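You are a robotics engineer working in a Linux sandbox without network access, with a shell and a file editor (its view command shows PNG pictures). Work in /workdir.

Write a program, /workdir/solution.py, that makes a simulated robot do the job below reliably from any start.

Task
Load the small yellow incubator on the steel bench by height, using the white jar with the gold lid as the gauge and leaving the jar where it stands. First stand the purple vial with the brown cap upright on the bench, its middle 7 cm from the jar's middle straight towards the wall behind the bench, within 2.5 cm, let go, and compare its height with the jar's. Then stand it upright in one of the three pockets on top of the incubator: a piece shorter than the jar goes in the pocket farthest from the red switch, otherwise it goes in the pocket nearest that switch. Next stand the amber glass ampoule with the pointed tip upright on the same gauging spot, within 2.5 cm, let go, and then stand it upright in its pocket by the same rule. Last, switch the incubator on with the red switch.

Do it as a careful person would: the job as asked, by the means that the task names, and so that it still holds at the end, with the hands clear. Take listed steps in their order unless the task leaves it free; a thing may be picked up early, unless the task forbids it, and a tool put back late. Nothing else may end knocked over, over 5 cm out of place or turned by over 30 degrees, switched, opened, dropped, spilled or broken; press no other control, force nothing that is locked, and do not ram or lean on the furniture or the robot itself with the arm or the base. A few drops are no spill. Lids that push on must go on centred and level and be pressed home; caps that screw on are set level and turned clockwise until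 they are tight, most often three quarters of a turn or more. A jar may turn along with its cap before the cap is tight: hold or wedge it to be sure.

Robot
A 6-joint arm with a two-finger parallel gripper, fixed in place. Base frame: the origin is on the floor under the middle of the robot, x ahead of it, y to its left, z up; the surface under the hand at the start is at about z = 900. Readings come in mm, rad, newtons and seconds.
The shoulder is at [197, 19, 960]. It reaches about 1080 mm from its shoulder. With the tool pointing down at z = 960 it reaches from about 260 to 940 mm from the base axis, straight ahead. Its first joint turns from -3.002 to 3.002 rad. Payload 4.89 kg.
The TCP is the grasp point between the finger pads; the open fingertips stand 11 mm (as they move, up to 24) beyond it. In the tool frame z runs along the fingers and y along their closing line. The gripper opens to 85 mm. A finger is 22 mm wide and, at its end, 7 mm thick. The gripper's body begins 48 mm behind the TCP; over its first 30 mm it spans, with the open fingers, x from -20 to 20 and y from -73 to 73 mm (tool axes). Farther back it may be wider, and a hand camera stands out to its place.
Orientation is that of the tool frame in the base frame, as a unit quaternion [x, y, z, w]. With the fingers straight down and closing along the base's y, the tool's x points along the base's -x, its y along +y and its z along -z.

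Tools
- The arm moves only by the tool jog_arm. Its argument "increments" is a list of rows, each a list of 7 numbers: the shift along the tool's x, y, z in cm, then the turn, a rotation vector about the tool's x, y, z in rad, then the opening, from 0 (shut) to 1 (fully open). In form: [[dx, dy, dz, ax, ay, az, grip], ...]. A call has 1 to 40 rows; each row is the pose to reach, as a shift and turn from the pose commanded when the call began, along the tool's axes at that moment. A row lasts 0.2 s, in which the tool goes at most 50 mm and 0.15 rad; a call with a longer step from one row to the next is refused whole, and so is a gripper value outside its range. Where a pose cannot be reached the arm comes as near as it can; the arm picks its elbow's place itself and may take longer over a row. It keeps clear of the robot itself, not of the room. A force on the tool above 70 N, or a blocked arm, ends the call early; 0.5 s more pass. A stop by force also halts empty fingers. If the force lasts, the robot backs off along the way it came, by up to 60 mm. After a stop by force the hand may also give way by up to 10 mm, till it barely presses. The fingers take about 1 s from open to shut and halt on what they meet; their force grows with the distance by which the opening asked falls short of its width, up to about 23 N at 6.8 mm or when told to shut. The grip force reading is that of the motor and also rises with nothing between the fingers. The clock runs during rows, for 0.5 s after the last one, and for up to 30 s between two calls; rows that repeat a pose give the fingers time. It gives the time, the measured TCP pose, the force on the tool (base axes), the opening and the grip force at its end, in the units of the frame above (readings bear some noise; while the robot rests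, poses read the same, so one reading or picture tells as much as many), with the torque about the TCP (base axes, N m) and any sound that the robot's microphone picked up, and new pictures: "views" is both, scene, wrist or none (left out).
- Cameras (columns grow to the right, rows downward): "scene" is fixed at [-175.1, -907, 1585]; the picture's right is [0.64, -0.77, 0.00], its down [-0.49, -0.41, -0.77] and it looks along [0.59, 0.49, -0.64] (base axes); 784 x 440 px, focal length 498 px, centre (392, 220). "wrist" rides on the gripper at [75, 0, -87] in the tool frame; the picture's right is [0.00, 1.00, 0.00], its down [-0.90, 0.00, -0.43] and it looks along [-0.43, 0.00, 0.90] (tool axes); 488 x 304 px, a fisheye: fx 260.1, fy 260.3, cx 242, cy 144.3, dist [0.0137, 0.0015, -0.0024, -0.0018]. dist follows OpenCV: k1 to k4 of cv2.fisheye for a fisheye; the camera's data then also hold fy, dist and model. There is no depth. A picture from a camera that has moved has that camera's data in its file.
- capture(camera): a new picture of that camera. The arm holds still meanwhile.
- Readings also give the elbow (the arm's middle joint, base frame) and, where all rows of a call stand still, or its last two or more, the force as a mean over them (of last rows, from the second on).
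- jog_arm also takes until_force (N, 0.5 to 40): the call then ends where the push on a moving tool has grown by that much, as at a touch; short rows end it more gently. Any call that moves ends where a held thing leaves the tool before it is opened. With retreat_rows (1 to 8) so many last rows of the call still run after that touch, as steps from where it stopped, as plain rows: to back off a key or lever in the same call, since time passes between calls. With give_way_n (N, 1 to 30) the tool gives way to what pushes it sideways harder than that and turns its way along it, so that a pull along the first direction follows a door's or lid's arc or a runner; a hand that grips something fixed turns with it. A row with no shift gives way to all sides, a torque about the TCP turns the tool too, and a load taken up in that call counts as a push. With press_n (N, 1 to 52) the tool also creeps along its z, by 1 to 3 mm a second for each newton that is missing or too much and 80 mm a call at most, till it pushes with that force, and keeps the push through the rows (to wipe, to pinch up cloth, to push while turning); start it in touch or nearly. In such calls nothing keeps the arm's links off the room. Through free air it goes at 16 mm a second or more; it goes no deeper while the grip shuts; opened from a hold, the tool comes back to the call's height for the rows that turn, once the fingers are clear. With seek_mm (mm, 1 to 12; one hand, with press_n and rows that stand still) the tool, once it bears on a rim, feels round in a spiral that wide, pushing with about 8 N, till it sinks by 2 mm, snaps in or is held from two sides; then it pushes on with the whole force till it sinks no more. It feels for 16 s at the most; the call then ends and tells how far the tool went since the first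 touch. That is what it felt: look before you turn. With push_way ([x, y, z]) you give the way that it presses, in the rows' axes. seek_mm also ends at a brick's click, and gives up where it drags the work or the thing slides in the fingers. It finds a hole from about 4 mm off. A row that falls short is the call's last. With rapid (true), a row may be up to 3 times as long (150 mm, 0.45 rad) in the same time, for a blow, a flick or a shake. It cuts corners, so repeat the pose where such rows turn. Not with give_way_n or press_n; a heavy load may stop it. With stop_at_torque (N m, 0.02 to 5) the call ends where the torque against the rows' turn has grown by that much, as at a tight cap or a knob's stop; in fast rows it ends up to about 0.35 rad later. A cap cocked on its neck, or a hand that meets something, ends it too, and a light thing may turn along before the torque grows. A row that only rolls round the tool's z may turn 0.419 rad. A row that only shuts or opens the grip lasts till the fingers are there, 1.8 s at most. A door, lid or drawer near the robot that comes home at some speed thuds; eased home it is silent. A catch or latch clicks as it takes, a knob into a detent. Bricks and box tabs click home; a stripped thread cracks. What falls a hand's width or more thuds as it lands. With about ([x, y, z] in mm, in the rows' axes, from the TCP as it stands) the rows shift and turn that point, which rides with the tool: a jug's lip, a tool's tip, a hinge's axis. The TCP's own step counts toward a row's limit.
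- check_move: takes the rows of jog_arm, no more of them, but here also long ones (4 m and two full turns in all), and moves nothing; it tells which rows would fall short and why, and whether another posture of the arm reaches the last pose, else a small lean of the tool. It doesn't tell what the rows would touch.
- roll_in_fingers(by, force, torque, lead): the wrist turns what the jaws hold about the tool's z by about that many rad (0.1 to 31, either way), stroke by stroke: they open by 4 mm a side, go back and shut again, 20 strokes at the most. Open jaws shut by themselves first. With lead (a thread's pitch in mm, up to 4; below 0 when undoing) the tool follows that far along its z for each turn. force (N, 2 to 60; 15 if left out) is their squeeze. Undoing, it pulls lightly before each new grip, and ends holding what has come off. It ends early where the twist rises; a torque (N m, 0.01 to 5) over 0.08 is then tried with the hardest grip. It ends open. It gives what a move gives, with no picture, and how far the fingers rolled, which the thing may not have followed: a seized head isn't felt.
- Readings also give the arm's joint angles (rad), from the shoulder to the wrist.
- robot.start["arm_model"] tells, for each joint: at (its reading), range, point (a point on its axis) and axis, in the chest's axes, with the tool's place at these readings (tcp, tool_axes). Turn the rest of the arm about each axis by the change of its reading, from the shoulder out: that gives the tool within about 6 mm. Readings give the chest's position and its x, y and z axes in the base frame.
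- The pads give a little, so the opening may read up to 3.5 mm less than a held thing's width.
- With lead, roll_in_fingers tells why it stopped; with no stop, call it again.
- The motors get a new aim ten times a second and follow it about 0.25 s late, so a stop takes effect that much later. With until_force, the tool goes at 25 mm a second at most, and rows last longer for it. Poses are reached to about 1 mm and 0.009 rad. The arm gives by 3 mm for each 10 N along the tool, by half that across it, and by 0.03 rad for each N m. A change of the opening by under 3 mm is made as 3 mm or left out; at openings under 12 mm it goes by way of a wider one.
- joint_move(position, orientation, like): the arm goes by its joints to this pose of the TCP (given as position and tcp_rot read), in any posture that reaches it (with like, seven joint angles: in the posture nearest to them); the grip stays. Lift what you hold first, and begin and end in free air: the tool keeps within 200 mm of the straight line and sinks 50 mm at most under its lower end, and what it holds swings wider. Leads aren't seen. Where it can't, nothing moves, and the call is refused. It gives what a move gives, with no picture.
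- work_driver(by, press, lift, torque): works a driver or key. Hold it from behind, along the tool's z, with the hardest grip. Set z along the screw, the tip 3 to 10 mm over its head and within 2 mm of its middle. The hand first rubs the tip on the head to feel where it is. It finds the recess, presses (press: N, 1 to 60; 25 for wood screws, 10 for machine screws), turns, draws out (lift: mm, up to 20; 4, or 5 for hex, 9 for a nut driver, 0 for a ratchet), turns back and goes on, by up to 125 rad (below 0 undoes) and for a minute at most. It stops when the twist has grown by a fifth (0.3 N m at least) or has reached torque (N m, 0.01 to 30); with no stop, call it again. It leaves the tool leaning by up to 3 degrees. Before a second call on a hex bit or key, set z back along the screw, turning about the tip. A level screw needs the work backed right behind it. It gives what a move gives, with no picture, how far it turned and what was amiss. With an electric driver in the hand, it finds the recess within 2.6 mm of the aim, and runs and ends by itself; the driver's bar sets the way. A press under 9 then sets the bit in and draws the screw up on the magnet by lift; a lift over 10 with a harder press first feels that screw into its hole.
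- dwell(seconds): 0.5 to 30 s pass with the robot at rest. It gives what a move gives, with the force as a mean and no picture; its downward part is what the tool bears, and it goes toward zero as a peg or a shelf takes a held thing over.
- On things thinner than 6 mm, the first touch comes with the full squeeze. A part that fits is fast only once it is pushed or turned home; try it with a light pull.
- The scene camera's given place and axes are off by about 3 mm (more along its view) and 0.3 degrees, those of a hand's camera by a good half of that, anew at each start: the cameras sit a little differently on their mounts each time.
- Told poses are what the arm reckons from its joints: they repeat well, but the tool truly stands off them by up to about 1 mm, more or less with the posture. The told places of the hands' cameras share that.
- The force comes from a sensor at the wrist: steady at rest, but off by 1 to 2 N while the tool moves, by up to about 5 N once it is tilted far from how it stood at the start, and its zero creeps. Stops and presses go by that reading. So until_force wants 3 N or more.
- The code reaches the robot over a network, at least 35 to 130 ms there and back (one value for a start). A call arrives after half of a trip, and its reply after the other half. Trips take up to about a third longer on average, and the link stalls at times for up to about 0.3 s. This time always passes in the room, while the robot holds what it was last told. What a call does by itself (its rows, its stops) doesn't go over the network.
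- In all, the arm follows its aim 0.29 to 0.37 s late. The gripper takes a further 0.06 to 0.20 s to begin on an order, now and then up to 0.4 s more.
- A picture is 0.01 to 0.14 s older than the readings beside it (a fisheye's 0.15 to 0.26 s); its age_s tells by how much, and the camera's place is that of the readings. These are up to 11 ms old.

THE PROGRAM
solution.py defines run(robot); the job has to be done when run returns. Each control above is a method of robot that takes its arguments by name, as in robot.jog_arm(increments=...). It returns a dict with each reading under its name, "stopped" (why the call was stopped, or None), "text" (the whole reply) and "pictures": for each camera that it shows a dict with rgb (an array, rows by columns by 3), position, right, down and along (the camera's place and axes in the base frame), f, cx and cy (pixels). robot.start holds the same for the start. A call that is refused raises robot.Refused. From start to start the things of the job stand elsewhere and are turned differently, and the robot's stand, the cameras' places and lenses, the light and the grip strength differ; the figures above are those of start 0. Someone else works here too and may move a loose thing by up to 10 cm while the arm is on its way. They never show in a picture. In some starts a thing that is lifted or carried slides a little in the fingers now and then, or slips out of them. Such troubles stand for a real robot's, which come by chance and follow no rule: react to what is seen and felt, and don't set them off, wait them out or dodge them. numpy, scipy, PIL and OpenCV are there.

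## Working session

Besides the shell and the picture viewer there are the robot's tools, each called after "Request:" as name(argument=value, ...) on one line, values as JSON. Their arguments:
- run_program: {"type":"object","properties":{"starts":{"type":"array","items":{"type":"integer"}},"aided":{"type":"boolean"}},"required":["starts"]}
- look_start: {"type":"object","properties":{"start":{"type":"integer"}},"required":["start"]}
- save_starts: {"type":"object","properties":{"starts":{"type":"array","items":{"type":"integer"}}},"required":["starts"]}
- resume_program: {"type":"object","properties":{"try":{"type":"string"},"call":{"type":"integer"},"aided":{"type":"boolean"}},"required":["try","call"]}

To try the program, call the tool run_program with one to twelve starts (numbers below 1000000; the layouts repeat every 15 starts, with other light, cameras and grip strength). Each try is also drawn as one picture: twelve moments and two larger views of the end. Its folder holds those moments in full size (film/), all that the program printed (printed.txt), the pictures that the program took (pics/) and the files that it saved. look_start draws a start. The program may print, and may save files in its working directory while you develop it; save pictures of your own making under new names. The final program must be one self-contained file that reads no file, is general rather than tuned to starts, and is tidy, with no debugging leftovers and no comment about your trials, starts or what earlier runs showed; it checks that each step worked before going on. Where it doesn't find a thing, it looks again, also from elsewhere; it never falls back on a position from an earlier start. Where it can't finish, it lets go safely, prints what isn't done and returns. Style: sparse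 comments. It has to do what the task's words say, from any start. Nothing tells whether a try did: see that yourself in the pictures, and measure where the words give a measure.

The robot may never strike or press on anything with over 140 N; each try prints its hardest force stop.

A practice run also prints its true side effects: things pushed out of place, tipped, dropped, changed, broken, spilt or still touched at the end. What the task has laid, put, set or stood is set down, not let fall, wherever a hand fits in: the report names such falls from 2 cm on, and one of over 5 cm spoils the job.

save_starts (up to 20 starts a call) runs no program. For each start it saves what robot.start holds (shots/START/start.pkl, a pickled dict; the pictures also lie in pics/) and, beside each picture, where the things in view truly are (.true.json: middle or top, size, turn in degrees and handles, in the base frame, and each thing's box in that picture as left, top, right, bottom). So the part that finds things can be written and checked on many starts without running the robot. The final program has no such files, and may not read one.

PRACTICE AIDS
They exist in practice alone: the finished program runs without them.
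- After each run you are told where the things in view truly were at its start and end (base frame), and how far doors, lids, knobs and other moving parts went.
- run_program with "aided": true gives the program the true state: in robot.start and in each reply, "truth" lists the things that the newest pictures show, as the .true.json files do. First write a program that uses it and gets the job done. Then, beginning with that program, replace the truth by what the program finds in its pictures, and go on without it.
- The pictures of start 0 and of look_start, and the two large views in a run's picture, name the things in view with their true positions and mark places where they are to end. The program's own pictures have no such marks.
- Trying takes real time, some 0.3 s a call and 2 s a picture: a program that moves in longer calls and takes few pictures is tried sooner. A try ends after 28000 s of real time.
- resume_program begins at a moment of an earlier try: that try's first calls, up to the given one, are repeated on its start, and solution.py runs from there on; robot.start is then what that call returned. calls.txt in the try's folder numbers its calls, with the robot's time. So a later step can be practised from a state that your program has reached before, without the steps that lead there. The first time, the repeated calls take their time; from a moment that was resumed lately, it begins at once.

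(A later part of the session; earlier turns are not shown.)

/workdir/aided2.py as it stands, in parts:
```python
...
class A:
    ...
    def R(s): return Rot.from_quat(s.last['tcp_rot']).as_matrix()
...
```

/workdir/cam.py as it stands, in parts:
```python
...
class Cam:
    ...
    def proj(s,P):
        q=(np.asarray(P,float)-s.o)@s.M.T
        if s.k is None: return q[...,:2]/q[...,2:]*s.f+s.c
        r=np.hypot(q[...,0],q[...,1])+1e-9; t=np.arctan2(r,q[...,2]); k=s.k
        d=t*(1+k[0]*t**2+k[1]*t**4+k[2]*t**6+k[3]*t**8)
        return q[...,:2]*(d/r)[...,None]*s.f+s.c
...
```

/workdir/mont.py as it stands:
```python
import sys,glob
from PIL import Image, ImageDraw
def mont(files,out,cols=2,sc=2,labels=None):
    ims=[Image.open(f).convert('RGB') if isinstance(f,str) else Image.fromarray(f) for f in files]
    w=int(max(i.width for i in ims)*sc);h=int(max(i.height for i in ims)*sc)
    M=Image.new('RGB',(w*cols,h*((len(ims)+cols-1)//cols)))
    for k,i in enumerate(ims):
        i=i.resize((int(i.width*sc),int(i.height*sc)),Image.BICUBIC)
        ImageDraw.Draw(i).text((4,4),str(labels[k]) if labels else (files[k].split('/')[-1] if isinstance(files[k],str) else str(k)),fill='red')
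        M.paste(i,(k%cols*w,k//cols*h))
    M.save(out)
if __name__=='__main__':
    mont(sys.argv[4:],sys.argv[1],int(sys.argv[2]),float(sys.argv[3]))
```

View /workdir/v/a.png

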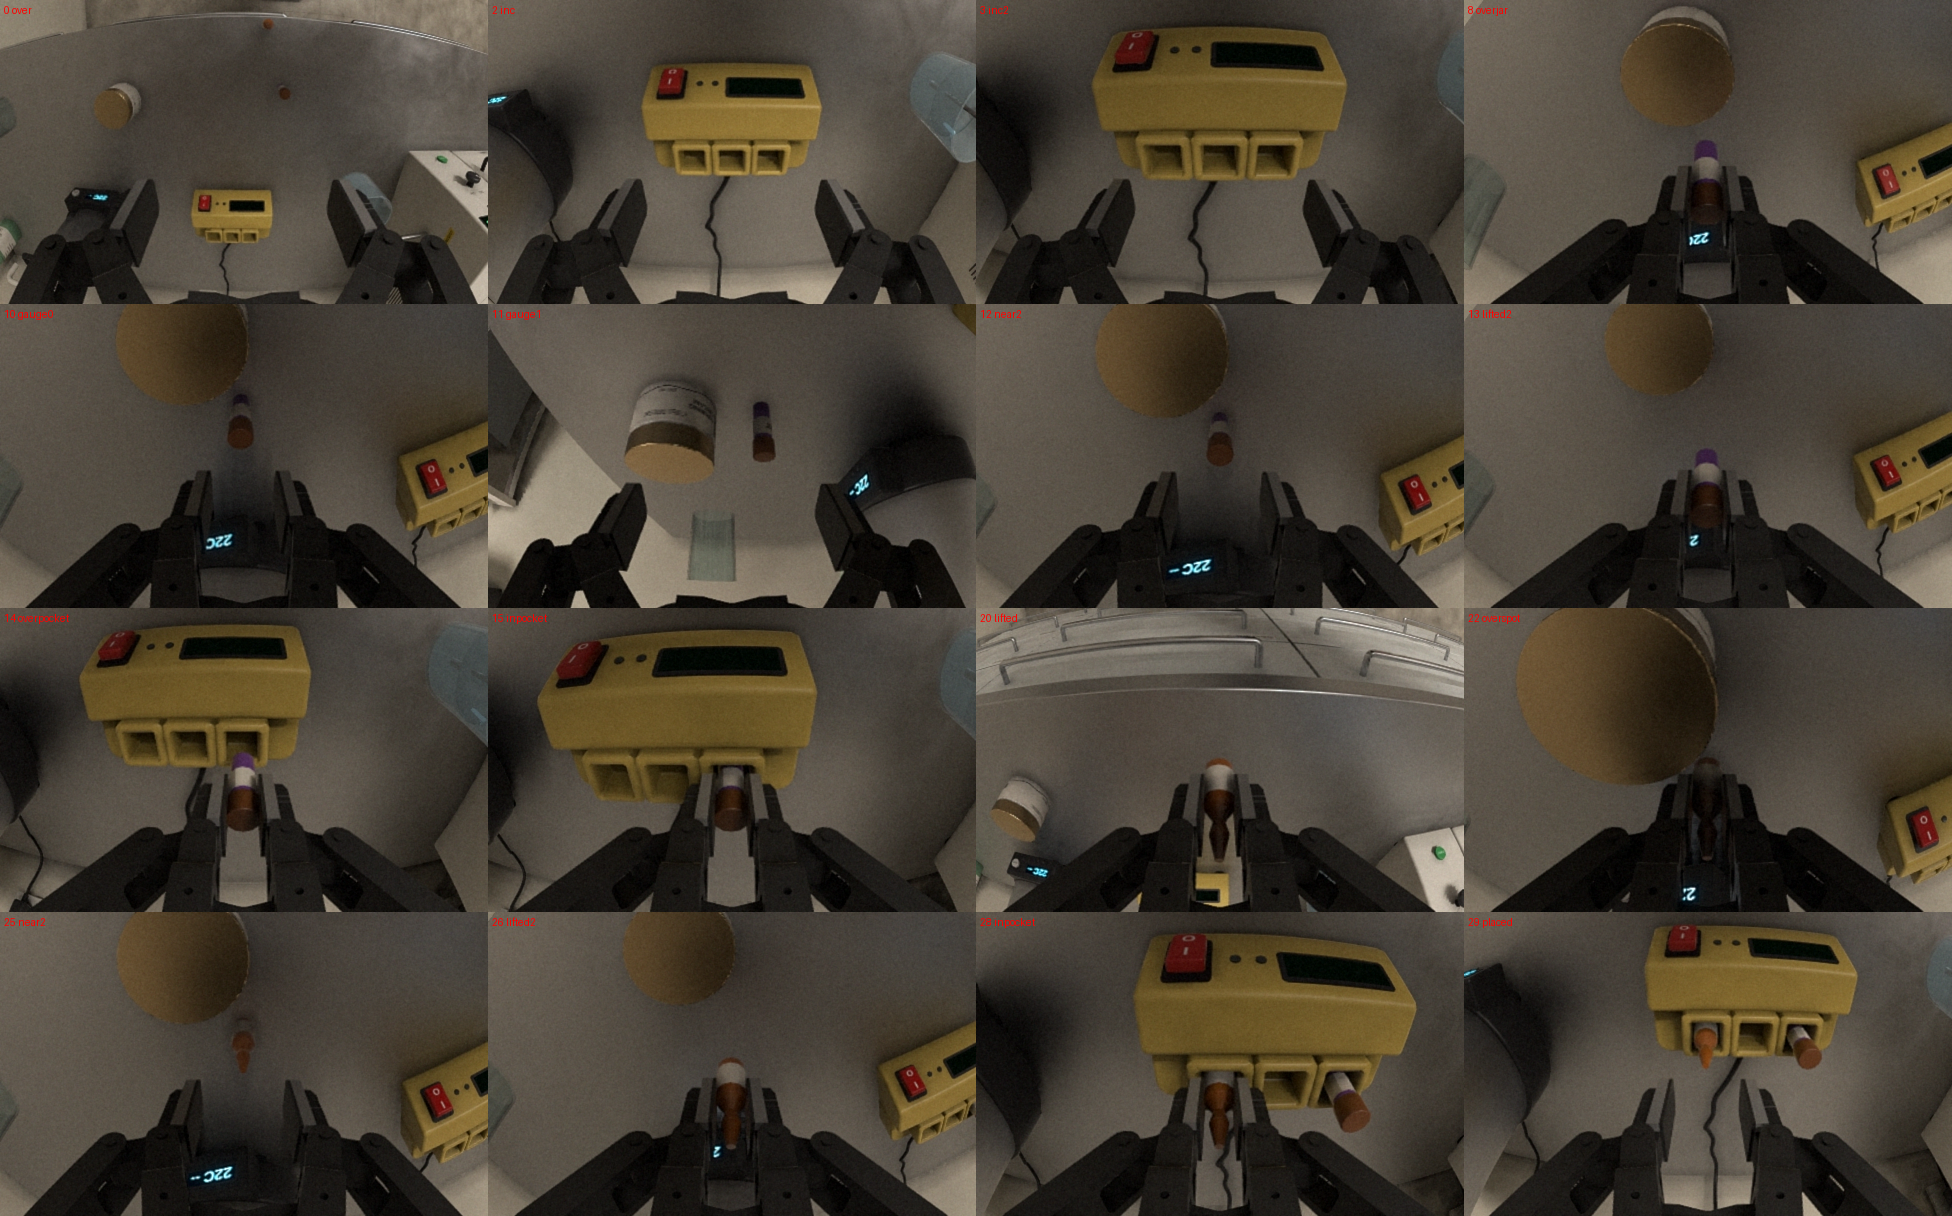

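```bash
cd /workdir; cat > col.py <<'E'
from cam import *
import glob,json,collections
from mont import mont
import colorsys
def feats(rgb):
    f=cv2.GaussianBlur(rgb.astype(np.float32),(0,0),.7)
    g=f[...,1]; m=(g>45)&(g<200)
    w=np.median(f[m]/g[m][:,None],0)
    f=f/w+4
    return np.log(f[...,0]/f[...,1]),np.log(f[...,2]/f[...,1]),f.mean(2),w
S=collections.defaultdict(list)
def samp(c,F,name,P):
    u,v=np.round(c.proj(P)).astype(int)
    if 0<=u<F[0].shape[1] and 0<=v<F[0].shape[0]: S[name].append([F[0][v,u],F[1][v,u],F[2][v,u]])
ims=[]
for d in sorted(glob.glob('runs/00[35]_*')):
    for l in pickle.load(open(d+'/log.pkl','rb')):
        c=Cam(l['pic']);F=feats(c.rgb);T={t['name']:t for t in l['truth']}
        S['white'].append(F[3])
        tag=l['tag']; held='H' if l['gap']<20 else ''
        if tag in('near','far','near2','gauge1','lifted','lifted2','overpocket','overjar','over'):
            for n,parts in(('spore test vial',(('purple',-17,7),('cap',18,8))),('lifting ampoule',(('amber',-1,8),('tip',17,4)))):
                if n in T:
                    p=np.array(T[n]['centre'])
                    if np.linalg.norm((p-l['p'])[:2])>80 and tag!='over': continue
                    dd=c.o-p;dd[2]=0;dd/=np.linalg.norm(dd)
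                    for nm,h,r in parts: samp(c,F,nm+held+('O' if tag=='over' else ''),p+Z*h+dd*r*.7)
        if tag in('over','overjar','gauge1') and 'lid of the jar of firming cream' in T:
            p=np.array(T['lid of the jar of firming cream']['centre']);samp(c,F,'lid',p+8*Z)
            if tag=='gauge1': samp(c,F,'lidside',p+33*U)
        if tag in('over','inc','inc2','overpocket'):
            p=np.array(T['test incubator left pocket']['top']);samp(c,F,'yellow',p-35*W+20*Z)
            samp(c,F,'red',np.array(T['test incubator power switch']['centre'])+5*U-5*W+3*Z)
            if tag!='overpocket':samp(c,F,'hole',p+20*Z-5*W)
            if tag=='over': samp(c,F,'glow',p-110*W-45*Z)
        if d[-1] in '05' and tag in('over','near2','overpocket') : ims.append(np.clip(np.dstack([128+F[0]*150,128+F[0]*0,128+F[1]*150]),0,255).astype('uint8'))
for k,v in S.items():
    v=np.array(v);print(k.ljust(9),len(v),*[np.round(np.percentile(v[:,i],[3,50,97]),2) for i in range(3)])
mont(ims[:12],'v/a.png',4,1)
S.clear()
for n in range(20):
    s=pickle.load(open(f'shots/{n}/start.pkl','rb'));c=Cam(s['pictures']['scene']);F=feats(c.rgb)
    T={t['name']:t for t in json.load(open(f'shots/{n}/pics/000_scene.true.json'))['things']}
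    if 'test incubator left pocket' in T:
        p=np.array(T['test incubator left pocket']['top']);samp(c,F,'yellow',p-35*W+20*Z-30*U)
        samp(c,F,'red',np.array(T['test incubator power switch']['centre'])+3*U-5*W+3*Z)
    if 'lid of the jar of firming cream' in T:samp(c,F,'lid',np.array(T['lid of the jar of firming cream']['centre'])+8*Z)
for k,v in S.items():
    v=np.array(v);print('scene',k.ljust(9),len(v),*[np.round(np.percentile(v[:,i],[0,50,100]),2) for i in range(3)])
E
python3 col.py
```

```text
white     231 [1.09 1.15 1.17] [1. 1. 1.] [0.81 0.85 0.88]
purpleO   7 [0.04 0.14 0.28] [0.03 0.09 0.24] [27.04 43.68 67.16]
capO      7 [0.36 0.42 0.43] [-0.4  -0.37 -0.31] [31.27 37.6  54.55]
amberO    7 [0.16 0.42 0.5 ] [-0.6  -0.48 -0.09] [44.09 48.01 62.98]
tipO      7 [0.34 0.38 0.48] [-0.55 -0.36 -0.16] [38.18 53.33 72.87]
lid       35 [0.13 0.15 0.23] [-0.39 -0.33 -0.27] [ 36.77  69.33 110.01]
yellow    35 [0.1  0.12 0.14] [-0.64 -0.62 -0.59] [ 80.56  94.32 118.48]
red       35 [1.   1.37 1.6 ] [-0.18 -0.07  0.02] [35.3  43.34 59.35]
hole      21 [0.1  0.14 0.25] [-0.95 -0.66 -0.44] [19.79 27.94 63.95]
glow      7 [0.01 0.02 0.03] [-0.05 -0.04 -0.01] [60.33 69.98 81.9 ]
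purple    28 [0.02 0.35 0.5 ] [0.09 0.55 0.78] [19.19 42.91 92.49]
cap       28 [0.37 0.43 0.48] [-0.56 -0.42 -0.31] [18.38 39.02 71.88]
purpleH   34 [0.11 0.43 0.49] [-0.53  0.75  0.8 ] [22.99 66.4  89.98]
capH      34 [0.4  0.46 0.49] [-0.77 -0.53 -0.36] [16.57 30.43 49.06]
lidside   14 [0.1  0.13 0.16] [-0.33 -0.28 -0.23] [30.95 40.58 57.48]
amber     30 [0.38 0.48 0.54] [-0.79 -0.57 -0.33] [27.83 48.22 75.42]
tip       30 [0.4  0.5  0.57] [-0.92 -0.65 -0.36] [29.98 48.51 70.85]
amberH    28 [0.31 0.48 0.55] [-1.   -0.56 -0.22] [19.39 39.69 67.93]
tipH      28 [0.29 0.51 0.68] [-1.09 -0.56 -0.19] [ 9.18 23.7  44.25]
scene yellow    20 [0.11 0.12 0.14] [-0.68 -0.62 -0.56] [ 66.95  97.61 117.69]
scene red       20 [0.07 0.55 1.45] [-0.5  -0.03  0.09] [ 41.38  76.53 127.28]
scene lid       14 [0.01 0.15 0.18] [-0.38 -0.33 -0.03] [45.87 73.91 91.98]
```

View /workdir/v/a.png

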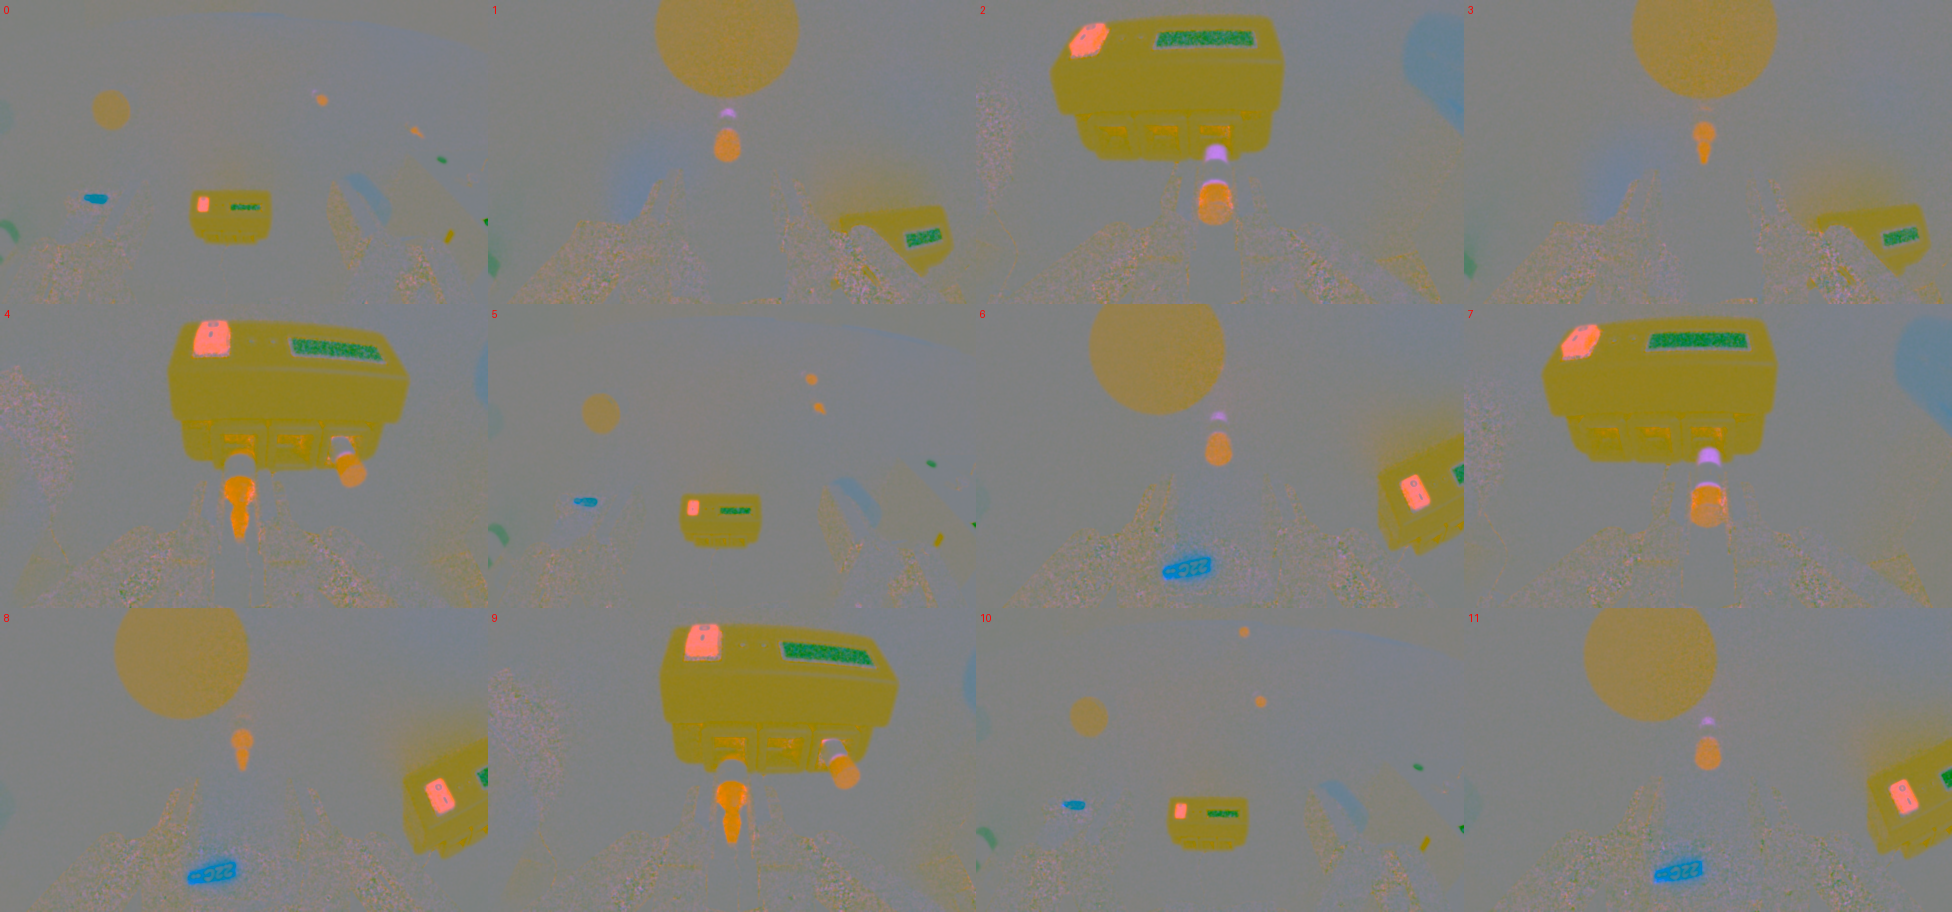

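```bash
cd /workdir; cat > p1_vision.py <<'E'
"""Gauge a vial and an ampoule against a jar, load them into the incubator and switch it on.

Things are located by fitting simple shape models to colour maps of the pictures. Lengths are in mm.
"""
from dataclasses import dataclass

import cv2
import numpy as np
from scipy.spatial.transform import Rotation

UP = np.array([0.0, 0.0, 1.0])
BENCH = 900.0
WARM, PURPLE, GOLD, YELLOW, RED = range(5)

# Round things, as bands from the foot up: (bottom, its radius, top, its radius, colour).
VIAL, AMPOULE, JAR = "vial", "ampoule", "jar"
BANDS = {
    VIAL: [(0, 7, 15.5, 7, PURPLE), (15.5, 7.3, 31.5, 7.3, None), (31.5, 7, 34.5, 7, PURPLE),
           (34.5, 8.5, 48, 8.5, WARM)],
    AMPOULE: [(0, 8, 4.5, 8, WARM), (4.5, 8.2, 22, 8.2, None), (22, 8, 29, 8, WARM),
              (29, 8, 36.5, 3, WARM), (36.5, 3, 44, 4.5, WARM), (44, 4.5, 56, 2, WARM)],
    JAR: [(0, 33, 40, 33, None), (40, 33.5, 56, 33.5, GOLD)],
}

# The incubator, from the bench under its middle pocket: x towards the switch's end, y to the back.
POCKET_PITCH, POCKET_FLOOR, POCKET_RIM = 34.0, 45.0, 67.0
ROCKER = np.array([50.0, -64.6, 42.0])
PANEL_UP = np.array([0.0, 0.42, 0.907])
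PANEL_OUT = np.array([0.0, -0.907, 0.42])


def unit(v):
    return v / np.linalg.norm(v)


def level(v):
    return np.array([v[0], v[1], 0.0])


def turned(v, degrees):
    return Rotation.from_euler("z", degrees, degrees=True).apply(v)


def ramp(x, low, high):
    return np.clip((x - low) / (high - low), 0, 1)


def fingertip(gap):
    """How far the fingertips stand beyond the TCP."""
    return 24.0 - 13.0 * (gap / 85.0) ** 2.4


# ---------------------------------------------------------------- shapes

@dataclass
class Round:
    """A vial, ampoule or jar: the middle of its foot, its axis, and its height over the model's."""
    kind: str
    foot: np.ndarray
    axis: np.ndarray
    stretch: float = 1.0

    @property
    def height(self):
        return BANDS[self.kind][-1][2] * self.stretch

    @property
    def radius(self):
        return max(band[1] for band in BANDS[self.kind])

    @property
    def middle(self):
        return self.foot + self.axis * self.height / 2

    @property
    def extent(self):
        return np.hypot(self.height / 2, self.radius)

    @property
    def colours(self):
        return [GOLD] if self.kind == JAR else [WARM, PURPLE]

    @property
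    def upright(self):
        return self.axis[2] > 0.95

    def moved(self, shift=(0, 0, 0), turn=(0, 0, 0), grow=0.0):
        axis = Rotation.from_rotvec(turn).apply(self.axis)
        foot = self.middle + shift - axis * self.height / 2
        return Round(self.kind, foot, axis, self.stretch * (1 + grow / self.height))

    def parts(self, eye):
        a = unit(np.cross(self.axis, [0.6, 0.48, 0.64]))
        angles = np.linspace(0, 2 * np.pi, 40 if self.kind == JAR else 20, endpoint=False)[:, None]
        ring = np.cos(angles) * a + np.sin(angles) * np.cross(self.axis, a)
        step = self.axis * self.stretch
        eye_level = (eye - self.foot) @ self.axis / self.stretch
        far_first = sorted(BANDS[self.kind], key=lambda b: -abs((b[0] + b[2]) / 2 - eye_level))
        return [(self.foot + np.vstack([ring * r0 + step * z0, ring * r1 + step * z1]), colour)
                for z0, r0, z1, r1, colour in far_first]


def block(half_x, y0, y1, z0, z1, rounding):
    return np.array([(sx * (half_x - rounding * (1 - np.cos(t))), y + sy * rounding * (1 - np.sin(t)), z)
                     for sx in (-1, 1) for y, sy in ((y0, 1), (y1, -1)) for z in (z0, z1)
                     for t in np.linspace(0, np.pi / 2, 4)])


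def on_panel(x0, x1, corners):
    return np.array([ROCKER + [x, 0, 0] + PANEL_UP * up + PANEL_OUT * out
                     for x in (x0, x1) for up, out in corners])


INCUBATOR_PARTS = [
    (block(75, -72, 21, 5, 44, 10) * [1, 1, 1], YELLOW),
    (block(51, -17, 17, 45, 66, 3), YELLOW),
    (np.array([(x, y, z) for x in (-74.5, 74.5)
               for y, z in ((-75, 5), (-75, 14), (-53, 64), (-20, 64), (-20, 5))]), YELLOW),
    (on_panel(-111, -44.5, [(-8, -1), (16, -1)]), None),
    (on_panel(-11.5, 11.5, [(-17, -1), (17, -1)]), None),
    (on_panel(-9, 9, [(-14, 0), (14, 0), (-14, 4.5), (13.5, 7.5)]), RED),
]


@dataclass
class Incubator:
    foot: np.ndarray
    back: np.ndarray
    colours = [YELLOW, RED]
    extent = 95.0

    @property
    def axes(self):
        return np.array([np.cross(self.back, UP), self.back, UP])

    @property
    def middle(self):
        return self.at([0, -27, 35])

    def at(self, local):
        return self.foot + np.asarray(local) @ self.axes

    def pocket(self, index):
        """The floor of a pocket: -1 is farthest from the switch, 1 nearest."""
        return self.at([index * POCKET_PITCH, 0, POCKET_FLOOR])

    def moved(self, shift=(0, 0, 0), turn=(0, 0, 0), grow=0.0):
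        return Incubator(self.foot + shift, Rotation.from_rotvec(turn).apply(self.back))

    def parts(self, eye):
        return [(self.at(points), colour) for points, colour in INCUBATOR_PARTS]


@dataclass
class Fingers:
    position: np.ndarray
    axes: np.ndarray
    gap: float

    def parts(self, eye):
        tip, half = fingertip(self.gap), self.gap / 2
        pad = [(11, half, tip), (11, half + 8, tip), (13, half, tip - 38), (13, half + 15, tip - 38)]
        links = [(20, half, tip - 38), (20, half + 31, tip - 44), (20, 6, -80), (20, 73, -70)]
        return [(self.position + np.array([(sx * x, sy * y, z) for x, y, z in part for sx in (-1, 1)])
                 @ self.axes.T, None) for part in (pad, links) for sy in (-1, 1)]


# ---------------------------------------------------------------- seeing

def colour_maps(rgb):
    """How far each pixel has each colour, from 0 to 1, with the mostly grey scene as the white."""
    image = cv2.GaussianBlur(rgb.astype(np.float32), (0, 0), 0.7)
    green = image[..., 1]
    low, high = np.percentile(green, [35, 95])
    usable = image[(green >= max(low, 1)) & (green <= high)]
    ratios = np.log((usable + 1) / (usable[:, 1:2] + 1))
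    greyish = (np.abs(ratios[:, 0] - ratios[:, 2]) < 0.62)
    image = image / np.exp(np.median(ratios[greyish] if greyish.any() else ratios, axis=0))
    red, blue = (np.log((image[..., c] + 4) / (image[..., 1] + 4)) for c in (0, 2))
    lit = ramp(image.max(axis=2), 8, 16)
    maps = [ramp(red, 0.16, 0.34) * ramp(-blue, 0.05, 0.22) * ramp(red, 1.0, 0.8),
            ramp(blue, 0.1, 0.36) * ramp(red, 0.03, 0.15),
            ramp(-blue, 0.07, 0.23) * ramp(red, 0.0, 0.06) * ramp(red, 0.36, 0.26),
            ramp(-blue, 0.22, 0.45) * ramp(red, -0.08, 0.03) * ramp(red, 0.65, 0.45),
            ramp(red, 0.5, 0.9) * ramp(blue, -0.6, -0.4) * ramp(blue, 0.5, 0.3)]
    return (np.dstack(maps) * lit[..., None]).astype(np.float32)


class View:
    """One picture with its camera, and the things known to hide parts of it."""

    def __init__(self, picture, hiding=()):
        self.rgb = picture["rgb"]
        self.eye = np.array(picture["position"], float)
        self.axes = np.array([picture["right"], picture["down"], picture["along"]], float)
        self.focal = np.array([picture["f"], picture.get("fy", picture["f"])])
        self.centre = np.array([picture["cx"], picture["cy"]])
        self.dist = picture["dist"] if picture.get("model") == "fisheye" else None
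        self.maps = colour_maps(self.rgb)
        self.hiding = list(hiding)

    def _bulge(self, angle):
        return 1 + sum(k * angle ** (2 * i + 2) for i, k in enumerate(self.dist))

    def project(self, points):
        q = (points - self.eye) @ self.axes.T
        if self.dist is None:
            return q[..., :2] / np.maximum(q[..., 2:], 1e-6) * self.focal + self.centre
        r = np.hypot(q[..., :1], q[..., 1:2]) + 1e-9
        angle = np.minimum(np.arctan2(r, q[..., 2:]), 1.5)
        return q[..., :2] / r * angle * self._bulge(angle) * self.focal + self.centre

    def hit(self, pixels, z):
        """Where the rays of these pixels meet the level z."""
        m = (pixels - self.centre) / self.focal
        r = np.linalg.norm(m, axis=-1, keepdims=True) + 1e-9
        angle = np.arctan(r)
        if self.dist is not None:
            for _ in range(6):
                angle = r / self._bulge(angle)
        rays = np.concatenate([m / r * np.sin(angle), np.cos(angle)], axis=-1) @ self.axes
        return self.eye + rays * (z - self.eye[2]) / np.minimum(rays[..., 2:], -1e-3)

    def sample(self, image, points):
        pixels = self.project(points).astype(np.float32)
        return cv2.remap(image, pixels[..., 0], pixels[..., 1], cv2.INTER_LINEAR)

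    def blobs(self, mask, z, smallest, largest):
        """The middle pixels of the patches whose area, if they are at level z, is in this range."""
        _, _, stats, middles = cv2.connectedComponentsWithStats(mask.astype(np.uint8))
        found = []
        for count, pixel in zip(stats[1:, cv2.CC_STAT_AREA], middles[1:]):
            distance = np.linalg.norm(self.hit(pixel, z) - self.eye)
            area = count * (distance / self.focal[0]) ** 2
            if count >= 8 and distance < 1600 and smallest < area < largest:
                found.append((area, pixel))
        return [pixel for _, pixel in sorted(found, key=lambda f: -f[0])]


class Window:
    """An undistorted cut-out of a view round one thing, in which shapes are drawn and compared."""
    FINE = 3

    def __init__(self, view, thing, margin=15, hiding=None):
        self.eye, self.colours = view.eye, thing.colours
        distance = np.linalg.norm(thing.middle - view.eye)
        along = (thing.middle - view.eye) / distance
        right = unit(np.cross(view.axes[1], along))
        self.axes = np.array([right, np.cross(along, right), along])
        spread = np.tan(np.arcsin(min((thing.extent + margin) / distance, 0.8)))
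        self.focal = min(max(view.focal[0], distance), 130 / spread)
        self.pixel_size = distance / self.focal
        self.half = int(spread * self.focal) + 1
        self.size = 2 * self.half + 1
        grid = np.mgrid[-self.half:self.half + 1, -self.half:self.half + 1] / self.focal
        points = view.eye + np.dstack([grid[1], grid[0], np.ones_like(grid[0])]) @ self.axes
        self.seen = np.dstack([view.sample(view.maps[..., c], points) for c in self.colours])
        free = view.sample(np.ones(view.rgb.shape[:2], np.float32), points) > 0.99
        for other in view.hiding if hiding is None else hiding:
            free &= self.outline(other, 1.5) == 0
        self.free = free.astype(np.float32)[..., None]

    def _hulls(self, thing, scale):
        for points, colour in thing.parts(self.eye):
            q = (points - self.eye) @ self.axes.T
            if q[:, 2].max() > 5:
                pixels = q[:, :2] / np.maximum(q[:, 2:], 5) * self.focal + self.half
                yield cv2.convexHull(np.round(((pixels + 0.5) * scale - 0.5) * 16).astype(np.int32)), colour

    def outline(self, thing, margin):
        canvas = np.zeros((self.size, self.size), np.uint8)
        for hull, _ in self._hulls(thing, 1):
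            cv2.fillConvexPoly(canvas, hull, 1, cv2.LINE_8, 4)
        width = 2 * int(round(margin / self.pixel_size)) + 1
        return cv2.dilate(canvas, cv2.getStructuringElement(cv2.MORPH_ELLIPSE, (width, width)))

    def draw(self, thing):
        canvas = np.zeros((self.size * self.FINE, self.size * self.FINE, len(self.colours)), np.uint8)
        for hull, colour in self._hulls(thing, self.FINE):
            cv2.fillConvexPoly(canvas, hull, [255 * (c == colour) for c in self.colours], cv2.LINE_8, 4)
        small = cv2.resize(canvas, (self.size, self.size), interpolation=cv2.INTER_AREA)
        return small.reshape(self.seen.shape).astype(np.float32) / 255

    def misfit(self, thing, blur):
        return cv2.GaussianBlur((self.draw(thing) - self.seen) * self.free, (0, 0), blur).ravel()

    def match(self, thing):
        """The overlap of drawn and seen colour, from 0 to 1; low too if little of the thing shows."""
        drawn = self.draw(thing)
        near = self.outline(thing, 5)[..., None] * self.free
        union = max((np.maximum(drawn, self.seen) * near).sum(), 0.6 * drawn.sum(), 1.0)
        return float((np.minimum(drawn, self.seen) * near).sum() / union)


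def slide(direction, spread):
    return np.r_[direction, 0, 0, 0, 0], spread


def swing(axis, degrees, arm=25.0):
    return np.r_[0, 0, 0, np.asarray(axis) / arm, 0], np.radians(degrees) * arm


def grow(spread):
    return np.r_[0, 0, 0, 0, 0, 0, 1.0], spread


ON_LEVEL = [slide([1, 0, 0], 30), slide([0, 1, 0], 30)]


def fit(windows, thing, freedoms, blurs=(3.0, 1.2)):
    """Move a shape within its freedoms (direction, expected spread) till it matches the windows best."""
    basis = np.array([direction for direction, _ in freedoms])
    stiffness = np.array([2.0 / spread ** 2 for _, spread in freedoms])

    def posed(x):
        change = x @ basis
        return thing.moved(change[:3], change[3:6], change[6])

    x = np.zeros(len(basis))
    for blur in blurs:
        def misfit(values):
            return np.concatenate([w.misfit(posed(values), blur) for w in windows])

        def cost(values, errors):
            return errors @ errors + stiffness @ values ** 2

        step = 0.4 * blur * min(w.pixel_size for w in windows) + 0.2
        errors = misfit(x)
        for _ in range(8):
            slopes = np.array([(misfit(x + d) - misfit(x - d)) / (2 * step) for d in step * np.eye(len(x))])
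            move = -np.linalg.solve(slopes @ slopes.T + np.diag(stiffness), slopes @ errors + stiffness * x)
            trials = [(x + k * move, misfit(x + k * move)) for k in (0.4, 1.0, 2.0)]
            best, best_errors = min(trials, key=lambda t: cost(*t))
            if cost(best, best_errors) >= cost(x, errors):
                break
            x, errors, done = best, best_errors, np.abs(best - x).max() < 0.06 * blur
            if done:
                break
    result = posed(x)
    return result, min(w.match(result) for w in windows)
E
cat > ev.py <<'E'
import glob,pickle,collections,time,sys,numpy as np,cv2
from p1_vision import *
from mont import mont
U=np.array([1,1,0])/2**.5; W=np.array([1,-1,0])/2**.5
NAME={VIAL:'spore test vial',AMPOULE:'lifting ampoule'}
def load(pat):
    for d in sorted(glob.glob(pat)):
        L=pickle.load(open(d+'/log.pkl','rb')); k=0
        for l in L:
            if l['tag']=='far':k+=1
            l['kind']=[VIAL,AMPOULE][max(k-1,0)%2]; l['T']={t['name']:t for t in l['truth'] or []}
        yield d,L
def view(l): return View(l['pic'],[Fingers(l['p'],l['R'],l['gap'])])
def piece(l,kind):
    t=l['T'][NAME[kind]]; return Round(kind,np.array([*t['centre'][:2],t['foot_top_z'][0]]),UP)
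def inc(l):
    T=l['T']; return Incubator((np.array(T['test incubator left pocket']['top'])+T['test incubator right pocket']['top'])/2-45*UP,W)
def jar(l):
    return Round(JAR,np.array([*l['T']['lid of the jar of firming cream']['centre'][:2],900.]),UP)
def vis(w,t,sz=300):
    a=w.seen.sum(2).clip(0,1); b=w.draw(t).sum(2).clip(0,1)
    return cv2.resize((np.dstack([a,b,.4*(1-w.free[...,0])])*255).astype('uint8'),(sz,sz),interpolation=cv2.INTER_NEAREST)
if __name__=='__main__':
  S=collections.defaultdict(list); ims=[];lab=[]; rng=np.random.default_rng(0)
  for d,L in load('runs/00[35]_*'):
    for l in L:
        tag=l['tag']; v=view(l); t0=time.time()
        def rec(name,t,g,fr,hiding=None):
            w=Window(v,g,hiding=hiding); r,m=fit([w],g,fr); e=r.foot-t.foot
            ex=np.degrees(np.arcsin(r.back@U)) if isinstance(r,Incubator) else np.degrees(np.arcsin(r.axis@-l['R'][:,0]/1))-np.degrees(np.arcsin(UP@-l['R'][:,0]))
            S[name+' '+tag].append([e@U,e@W,e[2],ex,m,time.time()-t0])
            if d.endswith('5'): ims.append(vis(w,r));lab.append(name+' '+tag)
        n=np.r_[rng.normal(0,2,2),0]
        if tag in('far','near','near2','gauge1','at','placed'):
            t=piece(l,l['kind']); rec(l['kind'],t,t.moved(n),ON_LEVEL)
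        if tag in('lifted','lifted2','overpocket','overjar'):
            t=piece(l,l['kind']); R=l['R']; rec(l['kind'],t,t.moved(n*0),[slide(R[:,0],3),slide(R[:,1],3),slide(R[:,2],3),swing(R[:,1],8)],[])
        if tag in('over','inc','inc2','overpocket','sw0'):
            t=inc(l); rec('inc',t,t.moved(n),ON_LEVEL+[swing(UP,20,70)])
        if tag in('over','overjar','gauge1'):
            t=jar(l); rec('jar',t,t.moved(n),ON_LEVEL)
  np.set_printoptions(precision=2,suppress=True,linewidth=150)
  for k in sorted(S): v=np.array(S[k]); print(k.ljust(20),len(v),'mean',v.mean(0),'sd',v.std(0)[:4],'minmatch',round(v[:,4].min(),2))
  mont(ims[:32],'v/a.png',8,.8,lab)
E
python3 ev.py
```

```text
ampoule at           7 mean [-0.32  0.53  0.    0.    0.77  0.04] sd [1.73 1.24 0.   0.  ] minmatch 0.75
ampoule far          7 mean [-0.18 -0.56  0.    0.    0.78  0.02] sd [1.57 1.31 0.   0.  ] minmatch 0.73
ampoule gauge1       7 mean [-0.18 -0.55  0.    0.    0.68  0.02] sd [1.59 1.23 0.   0.  ] minmatch 0.66
ampoule lifted       7 mean [-0.25  6.8  -7.85  6.31  0.7   0.08] sd [1.61 2.49 2.23 2.2 ] minmatch 0.57
ampoule lifted2      6 mean [-0.68  1.48 -1.77 -1.34  0.85  0.06] sd [1.36 1.5  1.26 0.61] minmatch 0.84
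ampoule near         7 mean [-0.27 -0.31  0.    0.    0.81  0.02] sd [1.55 1.24 0.   0.  ] minmatch 0.77
ampoule near2        7 mean [-0.18 -0.51  0.    0.    0.73  0.02] sd [1.62 0.89 0.   0.  ] minmatch 0.69
ampoule overjar      7 mean [-2.42  6.34 -6.65  2.72  0.69  0.09] sd [1.37 2.9  2.65 3.4 ] minmatch 0.44
ampoule overpocket   7 mean [-0.09  1.93 -4.35  2.39  0.82  0.07] sd [1.5  1.   0.41 0.96] minmatch 0.77
ampoule placed       7 mean [-0.41 -0.52  0.    0.    0.78  0.02] sd [1.31 0.95 0.   0.  ] minmatch 0.76
inc inc              7 mean [-0.82  1.24  0.   -0.37  0.9   0.08] sd [1.19 1.34 0.   0.14] minmatch 0.88
inc inc2             7 mean [-0.62  0.98  0.   -0.56  0.89  0.08] sd [1.34 1.32 0.   0.19] minmatch 0.87
inc over             7 mean [-2.08  1.14  0.   -0.64  0.86  0.08] sd [2.09 1.68 0.   0.42] minmatch 0.86
inc overpocket       14 mean [-0.59  1.06  0.   -0.54  0.88  0.14] sd [1.34 1.42 0.   0.28] minmatch 0.85
inc sw0              7 mean [-1.88  0.28  0.   -1.77  0.82  0.09] sd [1.13 2.39 0.   0.48] minmatch 0.81
jar gauge1           14 mean [-0.42 -0.85  0.    0.    0.91  0.03] sd [1.13 1.59 0.   0.  ] minmatch 0.89
jar over             7 mean [-2.94 -1.14  0.    0.    0.92  0.09] sd [1.59 2.02 0.   0.  ] minmatch 0.91
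jar overjar          14 mean [-0.6  -0.5   0.    0.    0.95  0.09] sd [1.08 1.2  0.   0.  ] minmatch 0.92
vial at              7 mean [-0.2   0.05  0.    0.    0.74  0.03] sd [1.34 1.25 0.   0.  ] minmatch 0.63
vial far             7 mean [-0.23 -1.06  0.    0.    0.79  0.01] sd [1.44 1.18 0.   0.  ] minmatch 0.77
vial gauge1          7 mean [ 0.36 -0.36  0.    0.    0.68  0.02] sd [1.39 1.28 0.   0.  ] minmatch 0.66
vial lifted          7 mean [ -0.31   9.15 -12.19   8.19   0.67   0.06] sd [1.96 2.08 1.72 1.3 ] minmatch 0.62
vial lifted2         6 mean [-1.09  2.05 -4.44  2.32  0.86  0.05] sd [1.74 1.68 1.53 0.59] minmatch 0.82
vial near            7 mean [-0.18 -0.53  0.    0.    0.81  0.02] sd [1.4 1.3 0.  0. ] minmatch 0.78
vial near2           7 mean [-0.04 -0.47  0.    0.    0.76  0.02] sd [1.48 0.93 0.   0.  ] minmatch 0.71
vial overjar         7 mean [ -3.43   8.28 -11.77   7.77   0.68   0.05] sd [1.77 2.59 2.39 2.01] minmatch 0.61
vial overpocket      7 mean [-0.36  4.25 -6.49  2.14  0.8   0.05] sd [1.64 1.3  1.21 0.62] minmatch 0.78
vial placed          7 mean [-0.33 -1.07  0.    0.    0.68  0.02] sd [1.54 0.93 0.   0.  ] minmatch 0.67
```

View /workdir/v/a.png

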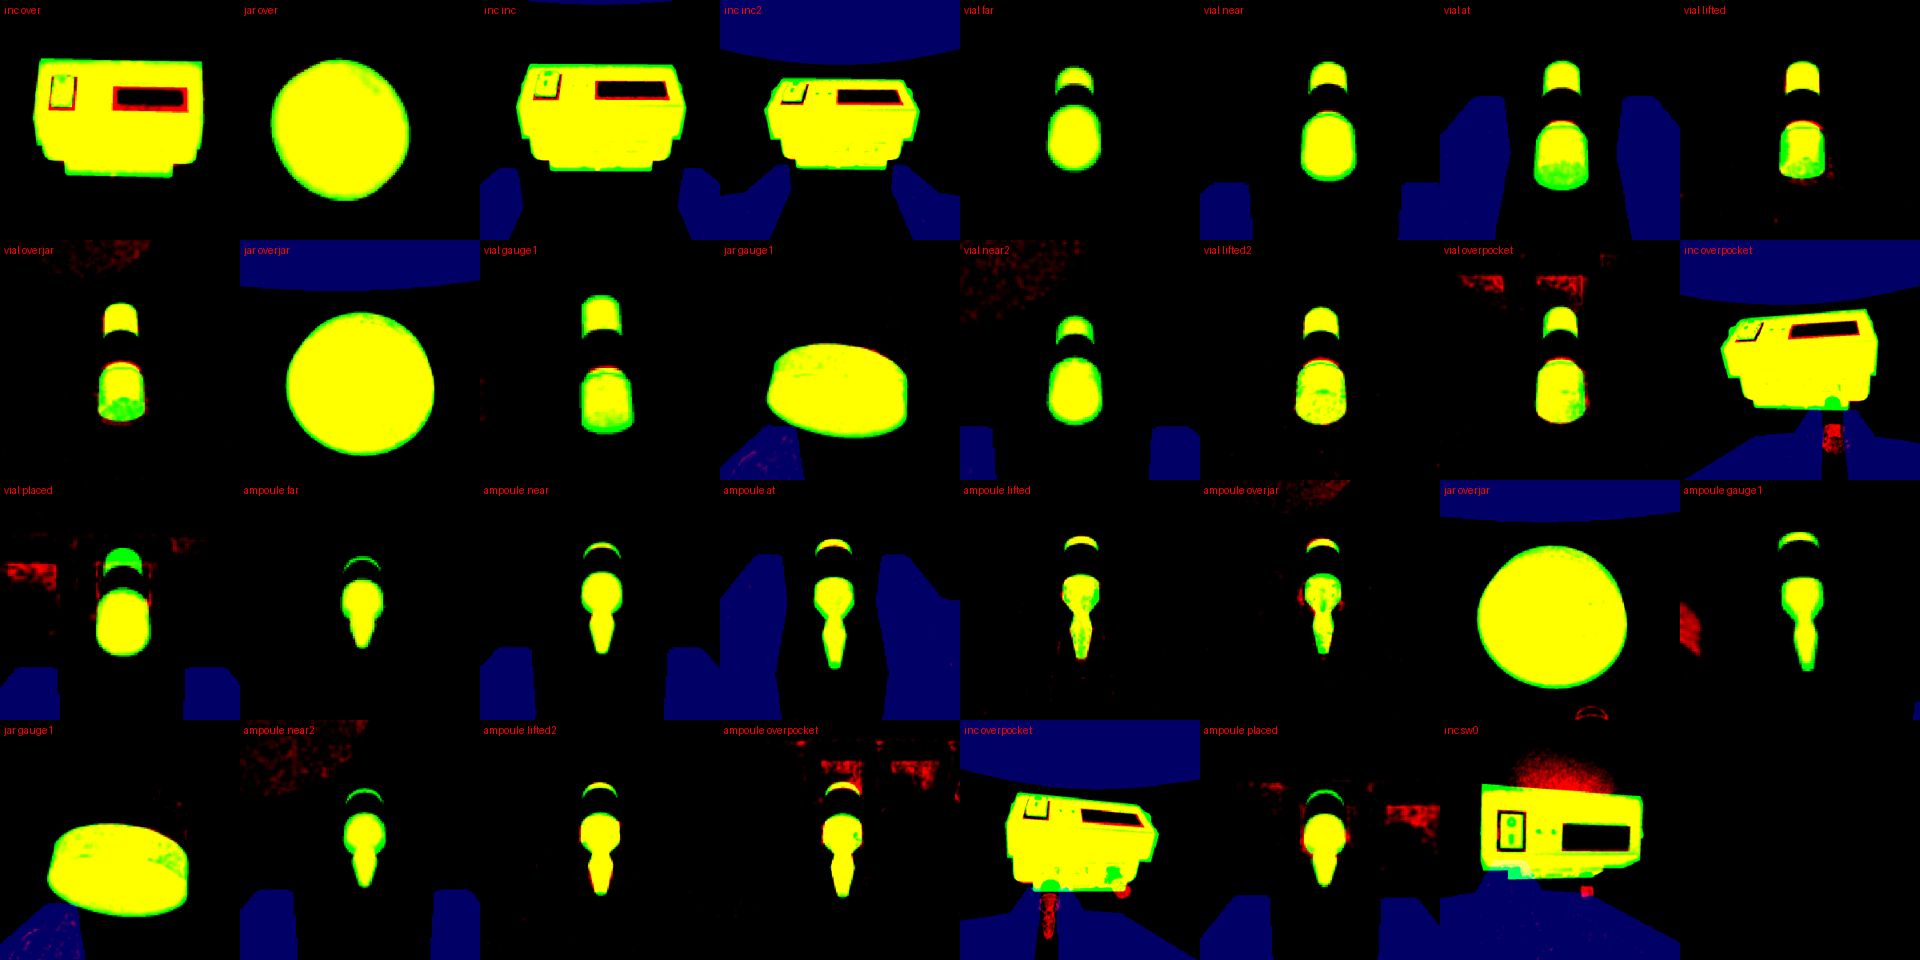

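```bash
cd /workdir; python3 - <<'E'
s=open('p1_vision.py').read()
a=s.index("    lit = ramp(image.max"); b=s.index("class View:")
s=s[:a]+'''    rust = red + 0.2 * blue
    maps = [ramp(rust, 0.11, 0.24) * ramp(-blue, 0.02, 0.16) * ramp(rust, 0.9, 0.7),
            ramp(blue, 0.08, 0.32) * ramp(red, 0.03, 0.14),
            ramp(-blue, 0.07, 0.22) * ramp(red, 0.0, 0.06) * ramp(rust, 0.26, 0.18),
            ramp(-blue, 0.3, 0.5) * ramp(red, -0.08, 0.03) * ramp(rust, 0.3, 0.2),
            ramp(rust, 0.5, 0.9) * ramp(blue, 0.5, 0.3),
            np.ones_like(red)]
    lit = ramp(image.max(axis=2), 9, 20)
    return (np.dstack(maps) * lit[..., None]).astype(np.float32)


'''+s[b:]
s=s.replace("WARM, PURPLE, GOLD, YELLOW, RED = range(5)","WARM, PURPLE, GOLD, YELLOW, RED, LIT = range(6)")
s=s.replace('''        self.seen = np.dstack([view.sample(view.maps[..., c], points) for c in self.colours])
        free = view.sample(np.ones(view.rgb.shape[:2], np.float32), points) > 0.99
        for other in view.hiding if hiding is None else hiding:
            free &= self.outline(other, 1.5) == 0
        self.free = free.astype(np.float32)[..., None]
''','''        self.free = view.sample(view.maps[..., LIT], points)[..., None]
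        self.seen = np.dstack([view.sample(view.maps[..., c], points) for c in self.colours])
        self.seen /= np.maximum(self.free, 1e-3)
        for other in view.hiding if hiding is None else hiding:
            self.free[self.outline(other, 1.5) > 0] = 0
''')
open('p1_vision.py','w').write(s)
E
cat > cal.py <<'E'
from ev import *
import p1_vision as P
from scipy.optimize import least_squares
def parts(q):
    return [(block(q[0], -50, q[1], 5, q[2], q[3]), YELLOW),
    (block(q[4], -17, q[5], 45, q[6], 3), YELLOW),
    (np.array([(x, y, z) for x in (-q[7], q[7]) for y, z in ((q[8], 6), (q[8], q[9]), (q[10], q[11]), (q[12], q[11]), (q[12], 6))]), YELLOW),
    (on_panel(q[13], q[14], [(q[15], q[17]), (q[16], q[17])]), None),
    (on_panel(-q[18], q[18], [(-q[19], q[17]), (q[19], q[17])]), None),
    (on_panel(-q[20], q[20], [(-q[21], 0), (q[21], 0), (-q[21], q[22]), (q[23], q[24])]), RED)]
q0=np.array([75,21,44,10,51,17,66,74.5,-75,14,-53,64,-20,-111,-44.5,-8,16,-1,11.5,17,9,14,4.5,13.5,7.5])
D=[]
for d,L in load('runs/00[35]_*'):
    es=[]
    for l in L:
        if l['tag'] in('near','near2'):
            t=piece(l,l['kind']); r,m=fit([Window(view(l),t)],t,ON_LEVEL); es.append(r.foot-t.foot)
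    e=np.mean(es,0); 
    t=inc(L[0]); u,w=t.foot@U,t.foot@W; t.foot=U*(round((u+210)/50)*50-210)+W*round(w/50)*50+900*UP
    print(d,np.round([e@U,e@W],1),np.round(np.std(es,0),1),round(u,1),round(w,1))
    for l in L:
        if l['tag'] in('inc','inc2','overpocket','over','placed'):
            v=view(l)
            if l['tag'] in('overpocket','placed'): v.hiding+= [piece(l,k) for k in(VIAL,AMPOULE) if NAME[k] in l['T']]
            g=t.moved(e); w=Window(v,g)
            D.append((w,g))
def res(q):
    P.INCUBATOR_PARTS[:]=parts(q)
    return np.concatenate([w.misfit(g,1.2)[::7] for w,g in D]+[(q-q0)*.3])
q=q0.copy()
for it in range(5):
    r=res(q); J=np.array([(res(q+d)-res(q-d))/1.2 for d in .6*np.eye(len(q))]); q=q-np.linalg.solve(J@J.T,J@r)*1.2; print(r@r)
print(np.round(q,1).tolist()); res(q)
mont([vis(w,g,400) for w,g in D[:8]],'v/a.png',4,1)
E
python3 cal.py
```

```text
runs/003_start0 [-2. -0.] [0.3 0.3 0. ] -210.0 799.7
runs/005_start1 [ 2.6 -1.6] [0.6 0.3 0. ] -210.0 750.2
runs/005_start10 [0.5 0.8] [0.5 0.3 0. ] -210.0 750.2
runs/005_start2 [-2.1 -0. ] [0.2 0.5 0. ] -210.0 799.7
runs/005_start3 [-0.2  0. ] [0.1 0.2 0. ] -210.0 799.7
runs/005_start5 [ 0.4 -0.4] [0.3 0.3 0. ] -210.0 750.2
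runs/005_start6 [-0.3 -2.5] [0.3 0.4 0. ] -260.2 849.9
6721.1643590489475
2164.3738279510053
1448.8216640275275
1415.5994283061004
1408.845242199202
[73.8, 23.7, 43.9, 11.0, 50.8, 17.3, 62.4, 73.4, -70.5, 15.3, -50.9, 61.5, -19.9, -108.7, -46.5, -3.3, 14.8, -1.8, 10.7, 15.0, 8.7, 13.7, 2.8, 11.7, 7.5]
```

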